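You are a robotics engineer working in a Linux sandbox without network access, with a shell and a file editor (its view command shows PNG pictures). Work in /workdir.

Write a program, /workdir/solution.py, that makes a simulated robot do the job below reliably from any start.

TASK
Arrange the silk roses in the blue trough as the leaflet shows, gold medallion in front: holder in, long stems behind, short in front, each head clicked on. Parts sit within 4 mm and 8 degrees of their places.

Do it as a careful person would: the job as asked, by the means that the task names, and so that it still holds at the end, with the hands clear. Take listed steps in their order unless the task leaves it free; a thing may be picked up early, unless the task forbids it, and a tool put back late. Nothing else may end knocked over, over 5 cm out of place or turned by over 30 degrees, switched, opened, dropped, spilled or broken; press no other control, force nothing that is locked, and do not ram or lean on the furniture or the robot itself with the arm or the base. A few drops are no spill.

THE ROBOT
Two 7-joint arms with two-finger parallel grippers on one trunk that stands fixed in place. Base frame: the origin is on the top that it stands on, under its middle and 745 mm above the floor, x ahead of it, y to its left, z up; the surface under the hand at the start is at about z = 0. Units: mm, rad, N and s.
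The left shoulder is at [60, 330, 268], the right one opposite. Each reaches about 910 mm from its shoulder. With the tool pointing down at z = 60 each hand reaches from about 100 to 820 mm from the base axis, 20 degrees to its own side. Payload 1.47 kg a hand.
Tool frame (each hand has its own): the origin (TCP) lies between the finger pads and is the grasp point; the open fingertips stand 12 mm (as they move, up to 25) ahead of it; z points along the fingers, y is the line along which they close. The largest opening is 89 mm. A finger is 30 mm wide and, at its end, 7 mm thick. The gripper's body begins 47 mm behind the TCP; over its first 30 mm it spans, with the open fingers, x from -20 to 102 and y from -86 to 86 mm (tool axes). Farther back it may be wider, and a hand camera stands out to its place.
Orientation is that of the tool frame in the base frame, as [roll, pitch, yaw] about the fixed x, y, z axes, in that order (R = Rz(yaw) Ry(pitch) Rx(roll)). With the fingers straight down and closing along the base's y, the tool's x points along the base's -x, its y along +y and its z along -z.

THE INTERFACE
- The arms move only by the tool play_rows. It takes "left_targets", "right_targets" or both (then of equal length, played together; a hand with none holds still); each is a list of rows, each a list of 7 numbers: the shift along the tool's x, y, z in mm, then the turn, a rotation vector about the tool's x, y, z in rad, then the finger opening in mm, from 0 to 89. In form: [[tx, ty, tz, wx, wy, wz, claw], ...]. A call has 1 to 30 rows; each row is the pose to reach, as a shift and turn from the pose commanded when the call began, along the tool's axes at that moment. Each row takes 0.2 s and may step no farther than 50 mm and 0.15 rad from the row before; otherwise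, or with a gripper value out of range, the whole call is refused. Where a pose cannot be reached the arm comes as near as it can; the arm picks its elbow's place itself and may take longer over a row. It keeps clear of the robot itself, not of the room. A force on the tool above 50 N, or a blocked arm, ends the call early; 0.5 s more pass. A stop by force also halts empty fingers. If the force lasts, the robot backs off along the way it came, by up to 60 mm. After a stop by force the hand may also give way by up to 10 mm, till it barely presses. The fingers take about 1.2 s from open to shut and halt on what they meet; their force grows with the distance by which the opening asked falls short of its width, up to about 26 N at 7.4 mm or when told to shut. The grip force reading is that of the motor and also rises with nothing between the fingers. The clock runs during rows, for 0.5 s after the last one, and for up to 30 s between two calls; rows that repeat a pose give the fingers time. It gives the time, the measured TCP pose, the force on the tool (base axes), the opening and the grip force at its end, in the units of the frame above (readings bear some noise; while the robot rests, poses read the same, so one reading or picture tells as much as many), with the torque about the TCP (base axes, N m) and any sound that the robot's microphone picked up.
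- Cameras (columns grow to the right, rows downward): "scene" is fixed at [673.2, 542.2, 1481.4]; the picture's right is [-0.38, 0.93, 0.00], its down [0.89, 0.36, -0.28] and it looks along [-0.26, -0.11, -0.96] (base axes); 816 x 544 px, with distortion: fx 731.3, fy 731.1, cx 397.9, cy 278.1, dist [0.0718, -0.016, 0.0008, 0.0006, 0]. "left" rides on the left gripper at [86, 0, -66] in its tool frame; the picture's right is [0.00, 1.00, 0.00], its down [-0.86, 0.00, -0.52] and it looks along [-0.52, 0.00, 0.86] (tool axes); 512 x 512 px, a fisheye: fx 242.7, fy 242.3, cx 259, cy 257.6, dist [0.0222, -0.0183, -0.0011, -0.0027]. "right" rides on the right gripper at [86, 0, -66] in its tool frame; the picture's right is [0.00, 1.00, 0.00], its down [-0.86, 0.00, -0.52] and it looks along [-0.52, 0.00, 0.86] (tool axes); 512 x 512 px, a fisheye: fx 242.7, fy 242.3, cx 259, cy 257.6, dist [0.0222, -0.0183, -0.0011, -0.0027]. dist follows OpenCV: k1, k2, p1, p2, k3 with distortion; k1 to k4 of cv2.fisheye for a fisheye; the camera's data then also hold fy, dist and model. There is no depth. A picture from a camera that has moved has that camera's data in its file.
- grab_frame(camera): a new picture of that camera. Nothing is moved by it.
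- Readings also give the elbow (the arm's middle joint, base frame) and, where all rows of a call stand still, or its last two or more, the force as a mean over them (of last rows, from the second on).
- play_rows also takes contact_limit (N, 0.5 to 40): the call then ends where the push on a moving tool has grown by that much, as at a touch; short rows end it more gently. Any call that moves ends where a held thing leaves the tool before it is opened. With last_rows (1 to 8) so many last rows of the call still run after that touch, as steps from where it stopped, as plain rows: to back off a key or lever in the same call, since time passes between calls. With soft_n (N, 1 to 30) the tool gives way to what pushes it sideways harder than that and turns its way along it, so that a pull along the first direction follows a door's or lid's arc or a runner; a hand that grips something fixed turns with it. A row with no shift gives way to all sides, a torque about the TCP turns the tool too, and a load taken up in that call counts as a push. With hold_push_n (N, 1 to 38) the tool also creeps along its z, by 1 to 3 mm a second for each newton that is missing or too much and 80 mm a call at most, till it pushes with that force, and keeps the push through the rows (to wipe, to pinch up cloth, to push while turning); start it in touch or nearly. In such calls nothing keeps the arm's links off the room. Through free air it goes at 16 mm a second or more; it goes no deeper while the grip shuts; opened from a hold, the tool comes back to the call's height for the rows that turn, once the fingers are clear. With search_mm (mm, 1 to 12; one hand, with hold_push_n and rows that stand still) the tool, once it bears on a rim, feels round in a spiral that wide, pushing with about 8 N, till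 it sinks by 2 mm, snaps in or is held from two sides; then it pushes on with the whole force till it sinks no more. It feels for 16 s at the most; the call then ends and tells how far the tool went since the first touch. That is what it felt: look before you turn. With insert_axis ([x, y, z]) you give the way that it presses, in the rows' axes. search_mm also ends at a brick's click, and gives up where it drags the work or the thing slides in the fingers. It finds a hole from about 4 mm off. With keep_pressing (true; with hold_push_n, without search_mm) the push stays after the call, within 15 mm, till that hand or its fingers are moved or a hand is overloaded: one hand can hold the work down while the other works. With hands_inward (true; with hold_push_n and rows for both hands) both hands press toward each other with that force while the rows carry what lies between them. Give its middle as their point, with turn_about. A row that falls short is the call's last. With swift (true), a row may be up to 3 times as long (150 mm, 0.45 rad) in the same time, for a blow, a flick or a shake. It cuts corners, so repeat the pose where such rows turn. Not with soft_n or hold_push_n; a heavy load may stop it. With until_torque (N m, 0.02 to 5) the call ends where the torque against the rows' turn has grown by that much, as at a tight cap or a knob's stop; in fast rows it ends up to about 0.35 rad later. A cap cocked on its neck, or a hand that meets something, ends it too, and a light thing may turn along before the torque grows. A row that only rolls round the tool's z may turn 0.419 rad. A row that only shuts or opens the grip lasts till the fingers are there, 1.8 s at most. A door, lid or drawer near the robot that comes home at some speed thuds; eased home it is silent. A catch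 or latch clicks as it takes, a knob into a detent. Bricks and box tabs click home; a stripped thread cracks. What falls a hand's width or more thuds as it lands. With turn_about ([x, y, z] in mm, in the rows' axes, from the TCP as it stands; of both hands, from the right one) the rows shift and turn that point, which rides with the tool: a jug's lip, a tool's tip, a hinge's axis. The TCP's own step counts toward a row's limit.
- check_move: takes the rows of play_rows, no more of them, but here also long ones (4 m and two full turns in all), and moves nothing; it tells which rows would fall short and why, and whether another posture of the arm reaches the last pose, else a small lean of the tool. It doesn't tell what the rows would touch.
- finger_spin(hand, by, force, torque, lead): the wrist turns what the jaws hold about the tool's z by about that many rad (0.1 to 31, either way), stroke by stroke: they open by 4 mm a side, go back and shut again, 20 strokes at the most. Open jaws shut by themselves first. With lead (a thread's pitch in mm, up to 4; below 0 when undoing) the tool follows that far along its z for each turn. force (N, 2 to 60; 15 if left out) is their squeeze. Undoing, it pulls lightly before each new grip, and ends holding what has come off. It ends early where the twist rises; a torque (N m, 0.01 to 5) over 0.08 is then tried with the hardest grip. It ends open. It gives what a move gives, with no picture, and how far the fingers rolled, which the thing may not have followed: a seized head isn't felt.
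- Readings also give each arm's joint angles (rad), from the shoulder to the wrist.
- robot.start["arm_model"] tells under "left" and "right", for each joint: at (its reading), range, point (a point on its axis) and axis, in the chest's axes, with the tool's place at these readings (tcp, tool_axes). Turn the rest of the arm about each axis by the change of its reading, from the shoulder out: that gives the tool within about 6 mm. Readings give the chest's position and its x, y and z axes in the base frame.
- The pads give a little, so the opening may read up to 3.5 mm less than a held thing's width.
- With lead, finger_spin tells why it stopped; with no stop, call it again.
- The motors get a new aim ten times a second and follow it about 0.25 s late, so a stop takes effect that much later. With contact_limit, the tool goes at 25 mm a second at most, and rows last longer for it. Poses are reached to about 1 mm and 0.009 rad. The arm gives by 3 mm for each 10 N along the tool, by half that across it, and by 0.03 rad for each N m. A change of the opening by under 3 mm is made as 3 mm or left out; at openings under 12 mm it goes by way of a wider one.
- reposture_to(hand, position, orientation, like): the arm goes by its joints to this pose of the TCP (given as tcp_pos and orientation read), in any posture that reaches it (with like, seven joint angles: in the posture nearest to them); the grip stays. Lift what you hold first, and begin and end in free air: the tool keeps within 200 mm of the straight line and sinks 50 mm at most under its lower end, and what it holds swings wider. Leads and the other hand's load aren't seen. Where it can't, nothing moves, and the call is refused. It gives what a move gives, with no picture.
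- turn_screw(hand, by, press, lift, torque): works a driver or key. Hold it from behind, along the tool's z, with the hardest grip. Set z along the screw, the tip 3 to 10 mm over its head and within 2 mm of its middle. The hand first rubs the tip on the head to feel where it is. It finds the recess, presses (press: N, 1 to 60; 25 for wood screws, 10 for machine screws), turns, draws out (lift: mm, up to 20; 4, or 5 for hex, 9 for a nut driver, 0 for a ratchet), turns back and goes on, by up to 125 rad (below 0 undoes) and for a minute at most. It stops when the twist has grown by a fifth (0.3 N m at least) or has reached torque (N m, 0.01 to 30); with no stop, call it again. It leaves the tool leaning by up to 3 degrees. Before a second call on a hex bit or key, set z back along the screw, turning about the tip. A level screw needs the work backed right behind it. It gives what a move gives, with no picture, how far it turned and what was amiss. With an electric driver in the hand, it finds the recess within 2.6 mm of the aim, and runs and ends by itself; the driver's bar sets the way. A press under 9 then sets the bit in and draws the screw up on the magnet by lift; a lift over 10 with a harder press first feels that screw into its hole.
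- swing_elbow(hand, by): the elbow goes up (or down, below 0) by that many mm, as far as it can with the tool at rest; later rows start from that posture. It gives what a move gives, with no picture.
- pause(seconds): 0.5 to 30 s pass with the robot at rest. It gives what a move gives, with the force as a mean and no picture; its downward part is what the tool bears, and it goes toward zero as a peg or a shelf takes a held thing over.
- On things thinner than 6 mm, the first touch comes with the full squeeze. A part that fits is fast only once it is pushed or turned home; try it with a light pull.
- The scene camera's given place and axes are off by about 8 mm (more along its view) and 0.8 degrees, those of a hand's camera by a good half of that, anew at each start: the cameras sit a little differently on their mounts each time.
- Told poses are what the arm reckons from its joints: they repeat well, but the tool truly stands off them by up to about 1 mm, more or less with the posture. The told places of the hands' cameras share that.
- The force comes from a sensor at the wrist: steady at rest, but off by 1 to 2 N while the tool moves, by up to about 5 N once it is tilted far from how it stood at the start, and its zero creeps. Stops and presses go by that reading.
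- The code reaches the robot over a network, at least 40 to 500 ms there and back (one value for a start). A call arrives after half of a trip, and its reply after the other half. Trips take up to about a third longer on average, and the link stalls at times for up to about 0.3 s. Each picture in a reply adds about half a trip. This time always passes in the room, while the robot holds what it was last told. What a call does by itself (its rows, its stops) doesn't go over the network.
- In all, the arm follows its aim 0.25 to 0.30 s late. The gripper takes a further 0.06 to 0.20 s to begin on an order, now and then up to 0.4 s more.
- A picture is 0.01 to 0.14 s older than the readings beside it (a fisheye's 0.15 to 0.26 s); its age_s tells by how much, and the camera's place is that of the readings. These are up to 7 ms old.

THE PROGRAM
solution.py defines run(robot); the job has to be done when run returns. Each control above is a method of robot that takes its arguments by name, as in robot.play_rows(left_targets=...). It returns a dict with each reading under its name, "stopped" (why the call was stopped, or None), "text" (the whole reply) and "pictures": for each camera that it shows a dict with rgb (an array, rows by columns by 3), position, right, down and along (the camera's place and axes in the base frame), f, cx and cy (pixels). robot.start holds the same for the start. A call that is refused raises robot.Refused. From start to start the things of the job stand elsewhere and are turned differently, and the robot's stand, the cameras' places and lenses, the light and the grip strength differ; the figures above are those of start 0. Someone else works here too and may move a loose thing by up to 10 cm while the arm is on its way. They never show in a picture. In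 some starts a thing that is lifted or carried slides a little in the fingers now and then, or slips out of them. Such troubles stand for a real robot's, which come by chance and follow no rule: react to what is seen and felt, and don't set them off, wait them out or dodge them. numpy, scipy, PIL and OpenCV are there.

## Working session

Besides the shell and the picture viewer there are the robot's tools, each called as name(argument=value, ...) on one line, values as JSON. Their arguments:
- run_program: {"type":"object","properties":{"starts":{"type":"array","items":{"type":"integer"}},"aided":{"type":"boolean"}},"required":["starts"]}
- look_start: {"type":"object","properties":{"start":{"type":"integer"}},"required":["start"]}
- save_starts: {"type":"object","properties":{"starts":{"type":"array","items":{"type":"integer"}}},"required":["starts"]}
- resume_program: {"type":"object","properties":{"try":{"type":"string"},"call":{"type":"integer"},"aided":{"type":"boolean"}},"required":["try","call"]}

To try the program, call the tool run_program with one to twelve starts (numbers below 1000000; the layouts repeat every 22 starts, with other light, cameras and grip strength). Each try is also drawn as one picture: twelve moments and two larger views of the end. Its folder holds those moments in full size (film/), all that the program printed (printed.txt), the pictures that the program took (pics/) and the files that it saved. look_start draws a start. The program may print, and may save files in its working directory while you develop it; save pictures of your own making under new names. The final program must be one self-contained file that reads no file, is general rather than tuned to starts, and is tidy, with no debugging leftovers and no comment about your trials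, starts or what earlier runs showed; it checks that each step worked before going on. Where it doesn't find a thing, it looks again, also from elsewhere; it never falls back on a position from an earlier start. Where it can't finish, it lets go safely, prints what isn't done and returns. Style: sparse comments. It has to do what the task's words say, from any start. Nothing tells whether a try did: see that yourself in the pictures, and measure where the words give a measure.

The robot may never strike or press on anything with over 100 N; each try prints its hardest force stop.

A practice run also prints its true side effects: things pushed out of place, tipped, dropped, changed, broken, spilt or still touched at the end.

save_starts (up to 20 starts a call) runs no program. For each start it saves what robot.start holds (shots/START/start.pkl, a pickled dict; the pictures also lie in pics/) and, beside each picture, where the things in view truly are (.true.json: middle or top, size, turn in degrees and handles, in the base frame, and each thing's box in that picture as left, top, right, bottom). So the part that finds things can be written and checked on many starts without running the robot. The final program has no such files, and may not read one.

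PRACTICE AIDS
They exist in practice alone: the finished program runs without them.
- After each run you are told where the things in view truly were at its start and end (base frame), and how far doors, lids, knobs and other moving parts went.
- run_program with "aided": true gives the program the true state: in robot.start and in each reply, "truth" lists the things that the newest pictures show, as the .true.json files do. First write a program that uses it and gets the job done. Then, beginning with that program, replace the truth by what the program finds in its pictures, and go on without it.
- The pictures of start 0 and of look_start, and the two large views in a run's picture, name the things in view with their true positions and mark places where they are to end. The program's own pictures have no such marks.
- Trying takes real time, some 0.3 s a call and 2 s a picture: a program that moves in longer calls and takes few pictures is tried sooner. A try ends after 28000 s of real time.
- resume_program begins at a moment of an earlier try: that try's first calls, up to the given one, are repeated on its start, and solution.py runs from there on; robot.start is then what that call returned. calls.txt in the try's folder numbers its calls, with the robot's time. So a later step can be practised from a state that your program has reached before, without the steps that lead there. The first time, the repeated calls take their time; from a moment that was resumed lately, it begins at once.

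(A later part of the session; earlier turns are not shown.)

```bash
cd /workdir; cat dev/vision.py
```

```text
def spin(a):
    return np.column_stack([way(a), way(a + PI / 2), UP])


def tipped(yaw, lean):
    return spin(yaw) @ Rot.from_euler("y", lean).as_matrix()


def ramp(v, lo, hi):
    return np.clip((v - lo) / (hi - lo), 0, 1).astype(np.float32)


def box(xs, ys, zs):
    return np.stack(np.meshgrid(xs, ys, zs, indexing="ij"), -1).reshape(-1, 3).astype(float)


def ring(radius, z, n=12):
    return np.array([at(radius * way(2 * PI * k / n), z) for k in range(n)])


def rounded(length, width, radius, z):
    corners = box(np.linspace(-1, 1, 5), (-1, 1), [0]) * [length / 2 - radius, width / 2 - radius, 0]
    return np.vstack([ring(radius, z, 16) + corner for corner in corners])


def stem_parts(length):
    """A stem with its foot at the origin; the lower leaf points along x."""
    outline = [(0, 1), (0.2, 7.2), (0.45, 9.9), (0.75, 6.6), (1, 0)]
    leaf = np.array([[3.3 + 18.9 * t, side * w, 44 + 24.1 * t] for t, w in outline for side in (-1, 1)])
    shaft = np.vstack([ring(2.6, 0), ring(3.8, 5), ring(3.8, length - 8)])
    peg = np.vstack([ring(2.2, length - 8), ring(2.2, length)])
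    return [shaft, peg, leaf - 1.7 * UP, leaf * [-1, 1, 1] + 1.7 * UP]


BOARD, SOCKET, FLOOR, TOP = 9.0, 22.0, 44.0, 80.0
LENGTH = {"long": 128.0, "short": 93.0}
HOLES = box((-66, 0, 66), (-28, 28), [0])
HEAD = [np.vstack([ring(26.3, 0, 24), ring(23, 7, 16), ring(10, 10), ring(22.5, -10, 16), ring(14, -18)])]
# Lean and height of a head at rest: on its pin, on its stub, on its side and upside down.
SIDE = 0.89, 33.6
RESTS = (0, 52), (0, 40), SIDE, (PI, 19.5)
# Each thing as a list of convex parts. A head's origin is the middle of its rim, the holder's that of its top.
PARTS = {
    "trough": [np.vstack([rounded(211, 106, 14, 81), rounded(207, 102, 12, 85), rounded(202, 97, 10, 43),
                          rounded(160, 60, 10, 9)])],
    "holder": [np.vstack([rounded(194, 89, 9, 0), rounded(190, 85, 9, -44)])],
    "socket": [np.vstack([ring(9, 0), ring(9, SOCKET)])],
    "pin": [np.vstack([ring(6.5, 0), ring(6.5, 12.5), ring(2.2, 20.5)])],
    "handle": [box((-52, 52), (-5, 5), (TOP, TOP + 24))],
    "long": stem_parts(128), "short": stem_parts(93),
    "pink": HEAD, "red": HEAD, "yellow": HEAD, "white": HEAD,
}
# How surely each pixel of a view shows a kind of thing, from 0 to 1.
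COVER = {
    "board": lambda v: ramp(v.r - v.b, 0.15, 0.3),
    "trough": lambda v: ramp(v.b - v.r, 0.0, 0.25),
    "filled trough": lambda v: np.max([COVER["trough"](v), COVER["holder"](v),
                                       ramp(v.b - v.r, -0.38, -0.28) * ramp(v.r, 0.0, -0.1)], 0),
    "holder": lambda v: ramp(v.green, 0.08, 0.25),
    "stem": lambda v: ramp(v.green, 0.08, 0.35),
    "stem on holder": lambda v: ramp(v.green / np.median(np.r_[v.green[(abs(v.green - 0.33) < 0.15) & v.open], 0.33]),
                                     1.25, 1.6),
    "gold": lambda v: ramp(v.b, -0.45, -0.8) * ramp(v.r, 0.1, 0.25),
    "pink": lambda v: ramp(v.r + v.b, 0.15, 0.55),
    "red": lambda v: ramp(v.r + v.b, 0.2, 0.8),
    "yellow": lambda v: ramp(v.b, -0.45, -0.85) * ramp(v.r, -0.1, 0.05),
    "pale": lambda v: ramp(abs(v.r - v.b - 0.06), 0.27, 0.14) * ramp(v.green, 0.27, 0.17),
    "white": lambda v: COVER["pale"](v) * ramp(v.light, 1.0, 0.85),
}
OUTSIDE = {"pink": "pink", "red": "red", "yellow": "yellow", "white": "pale"}


class Thing:
    """A thing's kind and pose; sunk is how much of its lower end is out of sight."""

    def __init__(self, kind, p, R=np.eye(3), sunk=-np.inf):
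        self.kind, self.p, self.R, self.sunk = kind, np.asarray(p, float), R, sunk
        self.yaw, self.lean = bearing(R[:, 0]), math.acos(np.clip(R[2, 2], -1, 1))

    def point(self, local):
        return self.p + np.asarray(local, float) @ self.R.T

    def parts(self):
        return [self.point(np.maximum(part, [-np.inf, -np.inf, self.sunk])) for part in PARTS[self.kind]]

    def middle(self):
        return self.point([0, 0, LENGTH.get(self.kind, 0) / 2])

    def cloud(self):
        return np.vstack([np.linspace(part, np.roll(part, k, 0), 12).reshape(-1, 3)
                          for part in self.parts() for k in (1, len(part) // 4, len(part) // 2)])

    def moved(self, shift, turn=np.eye(3), pivot=np.zeros(3)):
        return Thing(self.kind, pivot + shift + turn @ (self.p - pivot), turn @ self.R, self.sunk)

    def on(self, frame):
        """From the axes of frame to those of the base."""
        return self.moved(frame.p, frame.R)

    def seen_from(self, frame):
        return self.moved(-frame.p @ frame.R, frame.R.T)


def without(views, things):
    """Copies of the views that leave these things out."""
    return [copy.copy(view).hide([part for thing in things for part in thing.parts()], 3) for view in views]


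class View:
    """A picture of the hand camera, white-balanced on the gripper's body."""

    def __init__(self, picture, arm, mount):
        axes = np.column_stack([picture[key] for key in ("right", "down", "along")])
        self.told = np.array(picture["position"], float), Rot.from_matrix(axes).as_matrix()
        self.f, self.c = np.array([picture["f"], picture["fy"]]), np.array([picture["cx"], picture["cy"]])
        self.k = np.array(picture["dist"], float)
        self.place(mount)
        raw = picture["rgb"].astype(np.float32)
        white = np.median(raw[-8:, 225:290], (0, 1))
        rgb = cv2.GaussianBlur(np.minimum(raw / white, 255 / white.max()), (0, 0), 0.6) + 0.02
        self.light = rgb[..., 1]
        self.r, self.b = np.log(rgb[..., 0] / self.light), np.log(rgb[..., 2] / self.light)
        self.green = np.minimum(-0.6 * self.r - 0.5 * self.b, 0.1 - 2 * self.r)
        rows, columns = np.indices(self.light.shape)
        self.open = (np.hypot(columns - self.c[0], rows - self.c[1]) < 258) & (rows < 400)
        g, tip = 0.48 * arm.gap + 0.5, 26 - 13 * (arm.gap / 89) ** 2.5
        finger = np.vstack([box((-16, 16), (g, g + 9), [tip]), box((-16, 16), (g, g + 16), (tip - 13, tip - 42))])
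        link = np.vstack([box((-14, 14), (g + 2, g + 26), [tip - 40]), box((-9, 9), (20, g + 55), [-52])])
        self.hide([arm.p + part * [1, side, 1] @ arm.R.T for part in (finger, link) for side in (-1, 1)])

    def place(self, mount):
        p, R = self.told
        self.p, self.R = p + R @ mount[:3], R @ Rot.from_rotvec(mount[3:]).as_matrix()
        return self

    def bend(self, t):
        return 1 + t ** 2 * (self.k[0] + t ** 2 * (self.k[1] + t ** 2 * (self.k[2] + t ** 2 * self.k[3])))

    def pixel(self, points):
        X = (points - self.p) @ self.R
        r = np.hypot(X[..., 0], X[..., 1]) + 1e-9
        t = np.arctan2(r, X[..., 2])
        return X[..., :2] * (t * self.bend(np.minimum(t, 1.4)) / r)[..., None] * self.f + self.c

    def hit(self, pixels, z):
        """Where the rays through these pixels meet the level z."""
        x = (pixels - self.c) / self.f
        t = r = np.hypot(x[..., 0], x[..., 1]) + 1e-9
        for _ in range(5):
            t = r / self.bend(t)
        ray = np.concatenate([x * (np.sin(t) / r)[..., None], np.cos(t)[..., None]], -1) @ self.R.T
        return self.p + ray * ((z - self.p[2]) / np.minimum(ray[..., 2], -0.05))[..., None]

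    def hide(self, parts, rim=0):
        """Leave these convex parts out of all that is measured in this view."""
        mask = np.zeros(self.open.shape, np.uint8)
        for part in parts:
            cv2.fillConvexPoly(mask, cv2.convexHull(self.pixel(part).round().astype(np.int32)), 1)
        self.open = self.open & (cv2.dilate(mask, np.ones((2 * rim + 1,) * 2, np.uint8)) == 0)
        return self

    def sample(self, image, points):
        """The image's values at these points; NaN where they aren't in view."""
        column, row = np.clip(self.pixel(points).round().astype(int), 0, len(image) - 1).T
        return np.where(self.open[row, column], image[row, column], np.nan)

    def holes(self):
        """Pixels of small dark spots in the holder's green."""
        around = cv2.medianBlur((np.clip(self.light, 0, 1) * 255).astype(np.uint8), 25) / 255
        dark = 1 - self.light / np.maximum(around, 0.03)
        count, labels, stats, _ = cv2.connectedComponentsWithStats(((dark > 0.3) & self.open).astype(np.uint8))
        found = []
        for n in range(1, count):
            x, y, w, h, area = stats[n]
            if 8 < area < 330 and area > 0.55 * w * h and max(w, h) < 2 * min(w, h) and min(x, y) > 4:
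                crop = np.s_[y - 4:y + h + 4, x - 4:x + w + 4]
                spot = cv2.dilate((labels[crop] == n).astype(np.uint8), np.ones((3, 3), np.uint8)) > 0
                if np.mean(self.green[crop][~spot] > 0.15) > 0.8 and self.open[crop][spot].all():
                    m = cv2.moments(ramp(dark[crop], 0.12, 0.42) * spot)
                    found.append([x - 4 + m["m10"] / m["m00"], y - 4 + m["m01"] / m["m00"]])
        return np.array(found).reshape(-1, 2)


class Patch:
    """The part of a view around some points, redrawn without distortion."""

    def __init__(self, view, cover, points, margin):
        rays = (points - view.p) / np.linalg.norm(points - view.p, axis=1)[:, None]
        along = rays.mean(0) / np.linalg.norm(rays.mean(0))
        side = np.cross(rays[np.argmin(rays @ along)], along)
        side /= np.linalg.norm(side)
        self.p, self.R = view.p, np.column_stack([side, np.cross(along, side), along])
        self.f, self.corner = view.f[0], 0
        self.f *= min(1, 200 / np.ptp(self.flat(points), axis=0).max())
        flat = self.flat(points)
        self.corner, self.size = flat.min(0) - margin, tuple(int(n) for n in np.ptp(flat, axis=0) + 2 * margin)
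        u, v = np.meshgrid(*[np.arange(n) + c for n, c in zip(self.size, self.corner)])
        source = view.pixel(view.p + np.dstack([u, v, np.full_like(u, self.f)]) @ self.R.T).astype(np.float32)
        self.cover = cv2.remap(cover.astype(np.float32), source, None, cv2.INTER_LINEAR)
        self.open = cv2.remap(view.open.astype(np.float32), source, None, cv2.INTER_LINEAR)

    def flat(self, points):
        X = (points - self.p) @ self.R
        return X[:, :2] / np.maximum(X[:, 2:], 5) * self.f - self.corner

    def draw(self, parts):
        canvas = np.zeros((4 * self.size[1], 4 * self.size[0]), np.uint8)
        for part in parts:
            outline = cv2.convexHull(np.clip(self.flat(part) * 64 + 24, -9e4, 9e4).astype(np.int32))
            cv2.fillConvexPoly(canvas, outline, 255, shift=4)
        return cv2.resize(canvas, self.size, interpolation=cv2.INTER_AREA) / np.float32(255)

    def misfit(self, parts, blur):
        return cv2.GaussianBlur((self.draw(parts) - self.cover) * self.open, (0, 0), blur).ravel()


def fit(views, cover, thing, doubt, axes=np.eye(3), pivot=None, blurs=(3, 1)):
    """Move a thing till its outline matches the cover in all views.

    doubt gives the expected shifts along and turns about the axes; zeros keep them. The result tells the
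    share of the outline that is covered and a gain to rank rival fits by.
    """
    pivot, points = thing.p if pivot is None else pivot, np.vstack(thing.parts())
    patches = [Patch(view, COVER[cover](view), points, 4 * blurs[0]) for view in views]
    levers = [np.linalg.norm(np.cross(axis, points - pivot), axis=1).max() for axis in axes.T]
    doubt = np.array(doubt, float)
    steps = np.diag(0.5 / np.r_[1, 1, 1, levers])[doubt > 0]
    stiff, x = np.diag(0.3 * (steps.sum(1) / doubt[doubt > 0]) ** 2), np.zeros(len(steps))

    def posed(x):
        shift, turn = (x @ steps).reshape(2, 3) @ axes.T
        return thing.moved(shift, Rot.from_rotvec(turn).as_matrix(), pivot)

    def misfit(x, blur):
        parts = posed(x).parts()
        return np.concatenate([patch.misfit(parts, blur) for patch in patches])

    for blur in blurs:
        for _ in range(10):
            J = np.array([misfit(x + e, blur) - misfit(x - e, blur) for e in np.eye(len(x))]) / 2
            move = np.linalg.solve(J @ J.T + stiff + 0.01 * np.eye(len(x)), -J @ misfit(x, blur) - stiff @ x)
            x = x + np.clip(move, -3 * blur, 3 * blur)
            if np.abs(move).max() < 0.1 * blur:
                break
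    found = posed(x)
    drawn = [patch.draw(found.parts()) * patch.open for patch in patches]
    area, met = np.array([[d.sum(), (d * patch.cover).sum()] for d, patch in zip(drawn, patches)]).T
    found.share = met.sum() / max(area.sum(), 60)
    found.gain = (2 * met - area) @ [patch.f ** -2 for patch in patches]
    return found


def match_holes(view, z, stretch):
    """The holder with its top at level z, and the numbers and pixels of its holes; None if not seen."""
    pixels = view.holes()
    spots, pattern, found = view.hit(pixels, z) @ [1, 1j, 0], HOLES @ [1, 1j, 0], None
    for a, b in itertools.combinations(spots, 2):
        for i, j in itertools.permutations(range(6), 2):
            turn = (b - a) / (pattern[j] - pattern[i])
            if abs(abs(turn) - 1) < stretch and turn.imag >= 0:
                apart = np.abs((a + turn * (pattern - pattern[i]))[:, None] - spots)
                seen = np.flatnonzero(apart.min(1) < 3)
                if len(seen) > (len(found[1]) if found else 4):
                    near = apart.argmin(1)[seen]
                    turn, middle = np.polyfit(pattern[seen], spots[near], 1)
                    found = Thing("holder", [middle.real, middle.imag, z], spin(np.angle(turn))), seen, pixels[near]
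    return found


def calibrate(sights):
    """The camera's offset on its mount and the holder's pose, from its holes in several views."""
    first = sights[0][1]

    def misfit(x):
        holes = Thing("holder", at(x[6:], first.p[2]), spin(x[8])).point(HOLES)
        errors = [view.place(x[:6]).pixel(holes[seen if holder.R[:, 0] @ first.R[:, 0] > 0 else 5 - seen]) - pixels
                  for view, holder, seen, pixels in sights]
        return np.r_[np.vstack(errors).ravel(), 0.04 * x[:3], 30 * x[3:6]]

    best = least_squares(misfit, np.r_[np.zeros(6), first.p[:2], first.yaw], x_scale="jac")
    return best.x[:6], Thing("holder", at(best.x[6:], first.p[2]), spin(best.x[8])), best.fun[:-6].std()


class Grid:
    """Level points in rows and columns, round the middle of a frame and along its axes."""

    def __init__(self, frame, length, width, step):
        xs, ys = np.arange(-length / 2, length / 2, step), np.arange(-width / 2, width / 2, step)
        self.R, self.step, self.shape = frame.R, step, (len(xs), len(ys))
        self.points = frame.point(box(xs, ys, [0]))


def agreed(views, cover, points):
    """The least cover of each point among the three nearest views, if two of them show it."""
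    values = np.array([view.sample(COVER[cover](view), points) for view in views])
    order = np.argsort([np.linalg.norm(points - view.p, axis=1) for view in views], 0)
    values = np.take_along_axis(values, order[:3], 0)
    return np.where(np.isfinite(values).sum(0) > 1, np.nan_to_num(values, nan=1).min(0), 0)


def within(trough, points, rim):
    return (np.abs((points - trough.p) @ trough.R)[..., :2] < [105 + rim, 52.5 + rim]).all(-1)


def find_outline(views, grid, kind, size):
    """The pose at which the rim of a box of this size stands out best from its surroundings, if it does."""
    cover, best = agreed(views, kind, grid.points + size[2] * UP).reshape(grid.shape), (0.15, None)
    cells = box(*[np.arange(-65, 66)] * 2, [0]).reshape(131, 131, 3)
    for yaw in np.arange(0, PI, 0.035):
        out = (np.abs(cells @ spin(yaw)) - np.array(size) / 2 / grid.step)[..., :2].max(2)
        rim, around = (out > -3) & (out < -0.5), (out > 1.5) & (out < 6)
        score = cv2.filter2D(cover, -1, rim / rim.sum() - around / around.sum(), borderType=cv2.BORDER_CONSTANT)
        if score.max() > best[0]:
            best = score.max(), Thing(kind, grid.points[score.argmax()], grid.R @ spin(yaw))
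    return best[1]


def best_fit(views, cover, guesses, doubt):
    rough = [fit(views, cover, guess, doubt, blurs=(doubt[0] / 1.6,)) for guess in guesses]
    return fit(views, cover, max(rough, key=lambda stem: stem.gain), doubt, blurs=(2, 1))


def nearest(views, p, count):
    return sorted(views, key=lambda view: span(view.p, p))[:count]


def find_standing(views, grid, trough):
    """The stems that stand outside the trough: in a socket, on the board or on a socket's rim."""
    points, tried, stems = grid.points[~within(trough, grid.points, 3)], [], []
    spots = points[agreed(views, "stem", points + 50 * UP) > 0.3]
    height = np.mean([agreed(views, "stem", spots + z * UP) for z in range(34, 94, 6)], 0)
    for spot in spots[np.argsort(-height)[:(height > 0.75).sum()]]:
        if all(span(spot, p) > 12 for p in tried + [stem.p for stem in stems]):
            guesses = [Thing(kind, at(spot, BOARD + raised), spin(k * PI / 3), SOCKET - raised)
                       for kind in LENGTH for k in range(3) for raised in (0, SOCKET)]
            stem = best_fit(nearest(views, spot, 3), "stem", guesses, (4, 4, 0, 0, 0, 1))
            stems += [stem] * bool(stem.share > 0.75)
            tried.append(spot)
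    return stems


def find_fallen(views, grid, trough, known, kinds, hints=()):
    """Stems of these kinds that lie or lean beside the trough or on it, the clearest first."""
    stems = []
    for cover, hidden, low, least in (("stem", [trough], 4, 0), ("stem on holder", [], TOP + 3, 0.01)):
        shown, levels = without(views, known + hidden + stems), low + np.arange(0, 90, 5)
        filled = np.array([agreed(shown, cover, grid.points + z * UP) for z in levels]) > 0.5
        mask = cv2.dilate(filled.any(0).reshape(grid.shape).astype(np.uint8), np.ones((5, 5), np.uint8))
        count, labels = cv2.connectedComponents(mask)
        for n in range(1, count):
            level, cell = np.nonzero(filled & (labels.ravel() == n))
            cloud = grid.points[cell] + levels[level, None] * UP
            if len(cloud) > 60:
                axis = np.linalg.svd(cloud - cloud.mean(0), full_matrices=False)[2][0]
                ends = np.percentile((cloud - cloud.mean(0)) @ axis, [1, 99])
                middle = cloud.mean(0) + ends.mean() * axis
                if ends[1] - ends[0] > 40:
                    guesses = lying(middle, axis, kinds) + [hint for hint in hints if span(hint.middle(), middle) < 40]
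                    stem = best_fit(nearest(shown, middle, 3), cover, guesses, (8, 8, 8, 0.5, 0.5, 0.5))
                    stems += [stem] * bool(stem.share > 0.5 and stem.gain > least)
    return sorted(stems, key=lambda stem: -stem.gain)


def lying(middle, axis, kinds):
    """The ways in which a stem may lie along an axis."""
    side = np.cross(UP, axis) / np.linalg.norm(np.cross(UP, axis))
    return [Thing(kind, middle - z * LENGTH[kind] / 2, np.column_stack([side, np.cross(z, side), z]) @ spin(roll))
            for kind in kinds for z in (axis, -axis) for roll in (-PI / 4, 0, PI / 4, PI / 2)]


def shade(view, head):
    """The colour of a head that matched as red or pink."""
    points = head.point(box(*[np.arange(-12, 13, 2)] * 2, [0]))
    red, blue = (np.nansum(view.sample(np.exp(channel) * view.light, points)) for channel in (view.r, view.b))
    return head.kind if head.kind not in ("pink", "red") else "red" if red > 2 * blue else "pink"


def find_heads(views, grid, trough, colour, fallen=False):
    """Places where a disc of this colour stands out from its surroundings, the clearest first."""
    points = grid.points + (25 if fallen else 48) * UP
    cover = agreed(views, OUTSIDE[colour] if fallen else colour, points).reshape(grid.shape)
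    radius = grid.step * np.hypot(*np.mgrid[-20:21, -20:21])
    disc, around = radius < 20, (radius > 30) & (radius < 38)
    score = cv2.filter2D(cover, -1, disc / disc.sum() - around / around.sum()).ravel()
    score[within(trough, points, 15)] = 0
    heads = []
    while score.max() > 0.4:
        heads.append(Thing(colour, at(points[score.argmax()], 52), grid.R))
        score[np.linalg.norm(points - heads[-1].p, axis=1) < 40] = 0
    return [head for head in heads if shade(*nearest(views, head.p, 1), head) == colour]


def fit_head(views, head):
    """How a head rests; the usual ways are favoured. Its green stub tells which end is up."""
    def merit(seen):
        stub = seen.point(box((-3, 3), (-3, 3), (-22, -28)))
        return seen.gain * (1 + np.mean([np.nan_to_num(view.sample(COVER["stem"](view), stub)) for view in views]))

    cover = OUTSIDE[head.kind]
    guesses = [Thing(head.kind, at(head.p, z), tipped(head.yaw + k * PI / 3, lean))
               for lean, z in RESTS for k in range(6 if 0 < lean < PI else 1)]
    usual = [fit(views, cover, guess, (8, 8, 0, 0, 0, 0.5), blurs=(5, 2)) for guess in guesses]
    free = max((fit(views, cover, guess, (8, 8, 8, 0.5, 0.5, 0.5), blurs=(4, 2)) for guess in usual), key=merit)
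    usual = max(usual, key=merit)
    return free if merit(free) > (1.12 if usual.lean == 0 else 1.03) * merit(usual) else usual
```

```bash
cd /workdir; sed -n 1,420p dev/job.py
```

```text
# Holes are numbered as in HOLES; the odd ones are in the back row, away from the medallion.
STEMS = {3: "long", 5: "long", 1: "long", 2: "short", 4: "short", 0: "short"}
HEADS = {0: "pink", 2: "yellow", 4: "pink", 1: "white", 3: "red", 5: "white"}
GRASP = {"long": 119.0, "short": 92.0}
ASKEW = math.radians(20)
# Headings at which the pads meet flats of a head's rim; gripped on a corner, it twists.
FLATS = PI / 14 * np.array([1, -1, 3, -3, 13, 15, 7])
CRUISE = 275.0
LENS = np.array([86.0, 0.0, -66.0])
STATIONS = (0, 217, 1.3), (1, 217, -1.4), (1, 165, 1.4), (2, 165, 0), (2, 217, 1.3), (0, 165, -1.3)


def hand(claw):
    """Boxes (low and high corner, in the tool's axes) round the fingers, links, body, camera and wrist."""
    half = np.array([[[-16, claw / 2 - 9, -330], [16, claw / 2 + 16, 26]], [[-9, 0, -330], [9, 58 + claw / 3, -25]],
                     [[-26, 0, -330], [32, 55, -47]], [[30, 0, -330], [114, 25, -62]],
                     [[-55, 0, -330], [55, 55, -115]]])
    return np.vstack([half, half * [1, -1, 1]])


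def around(step, turns):
    """Offsets in a plane, from the middle outward."""
    grid = box(*[np.arange(-turns, turns + 1)] * 2, [0]) @ [[1, 0, 0], [0.5, 0.87, 0], [0, 0, 0]]
    offsets = [step * p for p in grid if np.linalg.norm(p) < turns + 0.1]
    return sorted(offsets, key=lambda p: math.hypot(p[0], 1.1 * p[1]))


def stem_grips(stem):
    """Tool poses that bring the fingertips' lowest edge to a fallen stem's axis. The first one lets it be stood up."""
    neck = min(LENGTH[stem.kind] - 10, 90)
    others = itertools.product((0, 0.25, -0.25, 0.45, -0.45), (0, 0.35, -0.35, 0.7, -0.7),
                               (neck, 24, LENGTH[stem.kind] - 14, 9), (0, PI))
    for roll, lean, along, side in ((0, np.clip(stem.lean - 0.6, 0, 1), neck, PI), *others):
        R = spin(bearing(stem.R[:, 2])) @ Rot.from_euler("yx", [lean, roll]).as_matrix() @ down(side)
        grasp = stem.point([0, 0, along])
        if R[2, 0] > -0.4 and 15 * abs(roll) < max(grasp[2] - BOARD - 2, 1):
            yield grasp - R @ [np.clip(-45 * R[2, 0], -15, 15), 0, 26], R


def head_grips(head):
    """Tool poses across a fallen head's rim; those that close in its plane and point along its axis come first."""
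    axis, poses = head.R[:, 2], []
    for lean, turn in itertools.product((1.1, SIDE[0], 0.6, 0.3, 0), np.arange(12) * PI / 6):
        R = tipped(bearing(axis) + turn, lean) @ down(PI)
        p = head.p - 12 * R[:, 2]
        p[2] += max(BOARD + 3 - (p + R @ [-15, 0, 23])[2], 0)
        if abs(axis @ R[:, 1]) < 0.45:
            poses += [(p, R), (p + 8 * UP, R)]
    return sorted(poses, key=lambda pose: 5 * abs(axis @ pose[1][:, 1]) + axis @ pose[1][:, 2])


class Job:
    def __init__(self, robot):
        self.robot, self.arm = robot, Arm(robot, "left")
        self.mount = np.zeros(6)
        self.board = self.grid = self.trough = self.holder = self.view = None
        self.held = self.width = self.taken = None
        self.stems, self.heads, self.loose, self.sockets = {}, {}, [], []
        self.chosen, self.gripped = [], []
        self.filled = self.upset = self.firm = False
        self.surveys = 0
        self.troubles = Trouble, robot.Refused, ValueError, cv2.error

    # Moving and looking

    def look(self):
        return View(self.robot.grab_frame(camera="left")["pictures"]["left"], self.arm, self.mount)

    def postures(self, p, R):
        return [q for q in self.arm.chain.postures(p, R) if q[5] * self.arm.wrist > 0]

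    def reaches(self, p, R):
        return bool(self.postures(p, R))

    def strain(self, p, heading):
        """How far the last joint is turned at this pose."""
        return min((abs(q[6]) for q in self.postures(p, down(heading))), default=PI)

    def obstacles(self):
        handle = Thing("handle", self.trough.p, self.trough.R)
        return np.vstack([thing.cloud() for thing in (*self.loose, *self.placed(), *self.sockets, self.trough, handle)])

    def clear(self, p, R, heights=(0,), margin=5):
        """Whether the hand keeps off all known things, at this pose raised by each of the heights."""
        points, boxes = ((self.obstacles() - p) @ R)[:, None], hand(1.4 * self.width if self.held else self.arm.claw)
        return not any((abs(points - z * R[2] - boxes.mean(1)) < np.ptp(boxes, axis=1) / 2 + margin).all(2).any()
                       for z in heights)

    def forearm_clear(self, p, R):
        lines = [np.linspace(*self.arm.chain.forward(q)[2][3:5], 8) for q in self.postures(p, R)]
        return np.linalg.norm(self.obstacles()[:, None] - np.vstack(lines), axis=2).min() > 110

    def room(self, p, R, margin=5):
        """Whether the hand can come straight down to this pose. It chooses the wrist's posture for that."""
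        behind = (p - 330 * R[:, 2] - self.board.p) @ self.board.R[:, 1]
        if behind < 205 - margin and self.clear(p, R, range(7, 170, 20), margin):
            for _ in range(2):
                if self.reaches(p, R) and self.reaches(at(p, CRUISE), R) and self.forearm_clear(p, R):
                    return True
                self.arm.wrist *= -1
        return False

    def rise(self, z=CRUISE, gently=0):
        if gently:
            self.arm.shift(gently * UP, step=6)
        for _ in range(3):
            if self.arm.p[2] < z - 5:
                self.arm.shift((z - self.arm.p[2]) * UP, step=25)
        if self.held:
            self.holding()

    def fly(self, *poses):
        """Go over the things to the first of these poses that is in reach."""
        for p, R in sorted(poses, key=lambda pose: not self.reaches(*pose)):
            if self.arm.travel(p, R):
                return
            if self.held:
                self.holding()
            if self.arm.stopped:
                raise Trouble("the arm met something on its way")
        raise Trouble("a place is out of reach")

    def hover(self, p, headings, ahead=0.0):
        """Fly to one of these headings, with the point ahead of the TCP at p."""
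        self.fly(*[(p - ahead * way(a), down(a)) for a in headings])

    def ease(self, p, R=None, step=8, limit=4):
        if not self.arm.move(p, R, step=step, contact_limit=limit):
            raise Trouble("the hand touched something")

    def spot_board(self):
        """Find the work board from high up. Its y axis points back toward the arm."""
        chain, views = self.arm.chain, []
        self.rise(360)
        self.surveys += 1
        for turn in (0.3, -0.2, -0.7):
            self.hover(at(chain.shoulder + (300 + 30 * self.surveys) * way(turn), 360), (PI, 2.5, 3.8))
            views.append(self.look())
        grid = Grid(Thing("table", at(chain.shoulder + 300 * way(0), 0)), 1400, 1600, 8)
        board = find_outline(views, grid, "board", (760, 320, BOARD))
        if board is None:
            raise Trouble("the board isn't seen")
        self.board = board.moved(0, spin(PI * (board.R[:, 1] @ (board.p - chain.shoulder) > 0)), board.p)
        self.grid, chain.ahead = Grid(self.board, 1000, 420, 2), -self.board.R[:, 1]

    def survey(self, reach=340):
        """Pictures along a zigzag over the board, from other places each time."""
        self.rise()
        self.surveys += 1
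        xs, y = np.linspace(-reach, reach, round(reach / 75) + 1 + self.surveys % 2), 20 * ((self.surveys + 1) % 3) - 50
        views = []
        for k, x in enumerate(xs[::-1] if (self.arm.p - self.board.p) @ self.board.R[:, 0] > 0 else xs):
            p = self.board.point([x, y + 30 * (-1) ** k, CRUISE])
            self.hover(p, self.board.yaw + PI / 2 + np.array([0, -0.65, 0.65]))
            views.append(self.look())
        return views

    def lengthwise(self, thing):
        return thing.yaw % PI + np.array([0, PI])

    def nearer_first(self, headings):
        return sorted(headings, key=lambda a: abs(wrap(a - self.arm.yaw)))

    def place(self, hole):
        return at(self.trough.point(HOLES[hole]), TOP)

    def placed(self):
        return [thing.on(self.trough) for thing in (*self.stems.values(), *self.heads.values())]

    def in_hand(self):
        return [self.held.on(self.arm)] if self.held else []

    def refit_trough(self, views, trough, blurs=(3, 1)):
        things = [thing.on(trough) for thing in (*self.stems.values(), *self.heads.values())] + self.in_hand()
        cover = "filled trough" if self.filled else "trough"
        return fit(without(views, things), cover, trough, (9, 9, 0, 0, 0, 0.2), blurs=blurs)

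    def track(self):
        """Find the trough again from where the hand is. True if it is where it was."""
        self.view = self.look()
        seen = self.refit_trough([self.view], self.trough)
        if seen.share > 0.8 and np.abs(seen.point(HOLES) - self.trough.point(HOLES)).max() < 3.5:
            return True
        seen = self.refit_trough([self.view], seen, (5, 2, 1))
        self.trough = seen if seen.share > 0.8 else self.spot_trough(self.survey(200))
        return False

    def approach(self, go):
        """Make a move that depends on the trough's place, till the trough is found where it was."""
        for _ in range(4):
            go()
            if self.held:
                self.holding()
            if self.track():
                return
        raise Trouble("the trough doesn't stay put")

    def spot_trough(self, views):
        seen = find_outline(views, self.grid, "trough", (210, 105, 82))
        if seen is None:
            raise Trouble("the trough isn't seen")
        if self.trough and seen.R[:, 0] @ self.trough.R[:, 0] < 0:
            seen = seen.moved(0, spin(PI), seen.p)
        return self.refit_trough(nearest(views, seen.p, 2), seen, (5, 2, 1))

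    def tool_pose(self, target):
        """The pose of the tool that brings the held thing to target."""
        R = target.R @ self.held.R.T
        return target.p - R @ self.held.p, R

    def take(self, thing, width):
        self.arm.grip(0)
        if abs(self.arm.gap - width) > 3.5:
            self.arm.grip(min(89, width + 25))
            raise Trouble(f"the grip missed ({thing.kind})")
        held, pads = thing.seen_from(self.arm), np.array([1, 0, 1])
        self.held = Thing(held.kind, held.p * pads, turning(held.R[:, 2], held.R[:, 2] * pads) @ held.R)
        self.width, self.taken = width, Thing("tool", self.arm.p, self.arm.R)

    def lift(self, z=CRUISE):
        """Raise what was gripped. If it is caught, a light and steady pull eases it out."""
        arm = self.arm
        free, rest = arm.p[2] + 22, arm.force[2]
        arm.shift(25 * UP, step=6, contact_limit=5)
        for _ in range(40):
            if arm.p[2] > free:
                return self.rise(z)
            arm.shift(np.clip(3 - 0.3 * (rest - arm.force[2]), 0, 3) * UP, settle=12)
        self.release(self.width + 12)
        raise Trouble("it is caught")

    def holding(self):
        if self.arm.gap < 0.6 * self.width:
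            kind, self.held = self.held.kind, None
            raise Trouble(f"it slipped out of the fingers ({kind})")

    def release(self, claw):
        self.arm.grip(claw)
        self.held = None

    def lower(self):
        """Lower the held thing onto the board, let go and rise."""
        arm = self.arm
        lowest = self.held.on(arm).cloud()[:, 2].min()
        if arm.shift((BOARD + 20 - lowest) * UP, step=12, contact_limit=3):
            arm.shift(-36 * UP, step=2, contact_limit=2)
        self.release(min(89, self.width + 20))
        self.rise(gently=40)

    def laying(self, p, heading):
        """How the held thing may come to lie at p, and the tool's poses to leave it there and to take it again."""
        thing = self.held.on(self.arm)
        if thing.kind in LENGTH:
            laid = lying(at(p, BOARD + 9), way(heading), [thing.kind])[1]
            turned = Thing(thing.kind, laid.p, spin(heading - bearing(thing.R[:, 2])) @ thing.R)
            return laid, self.tool_pose(turned), next(stem_grips(laid))
        laid, aslant = Thing(thing.kind, at(p, SIDE[1]), tipped(heading, SIDE[0])), math.atan2(*-self.held.R[::2, 2])
        R = tipped(heading + PI * (aslant < -0.1), np.clip(-aslant, -0.45, 1.1)) @ down(PI)
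        return laid, (laid.p - R @ self.held.p, R), head_grips(laid)[0]

    def lay_down(self):
        """Lay the held thing on another, free part of the board, where there is room to take it again."""
        taken = np.vstack([self.obstacles(), self.held.on(self.taken).middle()])[:, :2]
        length, gap = (LENGTH[self.held.kind], 35) if self.held.kind in LENGTH else (0, 55)
        places = self.board.point(box((0, 45, -45, 90, -90, 150, -150), (-100, -70, -125), [0]))
        for p, a in itertools.product(places, self.board.yaw + PI / 4 * np.array([0, 4, 1, 3, 5, 7, 2, 6])):
            laid, tool, again = self.laying(p, a)
            ends = laid.point(np.outer((0, 0.5, 1), length * UP))[:, None, :2]
            if np.linalg.norm(taken - ends, axis=2).min() > gap and self.room(*again, 12) and self.room(*tool):
                self.fly((at(tool[0], CRUISE), tool[1]))
                self.lower()
                return laid
        raise Trouble("there is no free place on the board")

    def set_down(self):
        """Put a stem on a free place, a head or the holder back where it was taken."""
        self.rise(CRUISE + 30)
        if self.held.kind in LENGTH:
            return self.lay_down()
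        p, R = self.taken.p, self.taken.R
        self.fly((at(p, CRUISE), R))
        self.ease(p + 25 * UP, R, step=20)
        self.arm.move(p - 2 * UP, R, step=2, contact_limit=3)
        self.release(self.width + 22)

    def inspect(self, thing):
        """Pictures of a fallen thing from three sides."""
        middle, views = thing.middle(), []
        for turn in (0.5, 2.6, 4.7):
            self.rise()
            self.hover(at(middle, CRUISE), bearing(thing.R[:, 2]) + turn + np.array([0, 0.4, -0.4]))
            for z in np.arange(middle[2] + 100, CRUISE, 25):
                if self.clear(at(middle, z - 5), self.arm.R, range(0, 140, 20)):
                    self.ease(at(middle, z), step=20)
                    break
            views.append(self.look())
        return views

    def reach_down(self, grips, ahead):
        """Come down to just over a grip that has room, if possible with the point ahead of the TCP at a new place."""
        self.rise()
        for again, margin, (p, R) in itertools.product((False, True), (5, 0), grips):
            if any(span(p + ahead * R[:, 2], tried) < 8 for tried in self.gripped) == again and self.room(p, R, margin):
                self.fly((at(p, CRUISE), R))
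                if self.arm.can_move(p - 5 * UP):
                    break
        else:
            raise Trouble("there is no room for the hand")
        self.gripped.append(p + ahead * R[:, 2])
        self.ease(p + 45 * UP, R, step=15)
        self.ease(p + 14 * UP, R, step=8)
        return p, R

    # Trough and holder

    def prepare(self):
        """Find trough and holder, calibrate the camera on the holder's holes, and find the front."""
        self.arm.grip(89)
        self.spot_board()
        self.arm.wrist = -1
        views = self.survey()
        self.holder = self.spot_holder(views)
        for _ in range(4):
            sights = []
            for k, z, aside in STATIONS:
                heading = bearing(self.holder.p - self.arm.chain.shoulder) + 1.1 + 2 * k
                self.hover(at(self.holder.p - 70 * way(heading + aside), z), heading + np.array([0, 0.4, -0.4]))
                view = self.look()
                match = match_holes(view, TOP - 27, 0.15)
                if match:
                    sights.append((view, *match))
                    self.holder = match[0]
            if len(sights) > 4:
                mount, self.holder, error = calibrate(sights)
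                if error < 0.5:
                    break
            else:
                self.holder = self.spot_holder(self.survey())
        else:
            raise Trouble("the camera couldn't be calibrated")
        self.mount = mount
        self.trough = self.spot_trough([view.place(mount) for view in views])
        self.overlook()
        self.find_front()

    def find_front(self):
        """Look at the trough's far side: it bears the medallion, or it is plain blue and is the back."""
        if self.trough.R[:, 1] @ (self.trough.p - self.arm.chain.shoulder) > 0:
            self.trough = self.trough.moved(0, spin(PI), self.trough.p)
        middle, plain = self.trough.point(box(np.arange(-6, 7, 2), [-52], np.arange(54, 67, 2))), 0
        headings = self.trough.yaw - PI / 2 + np.array([0, 0.5, -0.5, 1, -1])
        for aside in (0, 50, -50, 90, -90):
            self.hover(self.trough.point([aside, -150, 215]), headings, LENS[0])
            view = self.look()
            gold, blue = (np.nan_to_num(view.sample(COVER[cover](view), middle)).mean() for cover in ("gold", "trough"))
            if gold > 0.3:
                return
            plain += blue > 0.6
            if plain == 2:
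                self.trough = self.trough.moved(0, spin(PI), self.trough.p)
                return
        raise Trouble("the medallion isn't seen")

    def spot_holder(self, views):
        matches = [(span(view.p, match[0].p), match[0]) for view in views
                   for match in [match_holes(view, TOP - 27, 0.15)] if match]
        if not matches:
            raise Trouble("the holder isn't seen")
        return min(matches, key=lambda match: match[0])[1]

    def overlook(self):
        """Measure the empty trough from straight above."""
        self.rise(215)
        self.approach(lambda: self.hover(at(self.trough.p, 215), self.lengthwise(self.trough), 60))
        self.trough = self.refit_trough([self.view], self.trough)

    def pick_holder(self):
        arm = self.arm
        arm.grip(89)
        self.overlook()
        for _ in range(6):
            self.hover(at(self.holder.p, 215), self.lengthwise(self.holder))
            before = self.holder
            self.ease(at(before.p, 150), step=20)
            match = match_holes(self.look(), TOP - 27, 0.04)
            self.holder = match[0] if match else self.spot_holder(self.survey())
            if match and span(before.p, self.holder.p) < 1.5:
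                break
            self.rise(215)
        else:
            raise Trouble("the holder doesn't stay put")
        heading = arm.yaw + wrap(self.holder.yaw - arm.yaw, PI)
        arm.claw = 40
        self.ease(at(self.holder.p, 115), down(heading), step=15)
        self.ease(at(self.holder.p, 81), down(heading))
        self.take(Thing("holder", self.holder.p, spin(heading)), 10)
        self.lift(228)

    def put_holder(self):
        arm = self.arm
        self.pick_holder()
        for _ in range(2):
            self.track()
            self.hover(at(self.trough.p, 228), self.nearer_first(self.lengthwise(self.trough)))
            level = lambda p, z: Thing("holder", at(p, z), spin(arm.yaw + wrap(self.trough.yaw - arm.yaw, PI)))
            for z in (150, 135):
                self.holding()
                seen = fit([self.look()], "holder", self.held.on(arm), (3, 1, 5, 0.01, 0.03, 0.05), arm.R, arm.p)
                self.held = seen.seen_from(arm)
                arm.move(*self.tool_pose(level(self.trough.p, z)), step=10, contact_limit=5)
            for offset in around(2.2, 1):
                self.aim(level(self.trough.p + offset, 135), 5)
                if arm.shift(-16 * UP, step=3, contact_limit=5):
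                    arm.shift(-46 * UP, step=5, contact_limit=6)
                self.holding()
                if self.held.on(arm).p[2] < TOP + 15:
                    self.release(40)
                    self.filled = True
                    return self.rise(215)
                arm.shift((135 - self.held.on(arm).p[2]) * UP, step=8)
```

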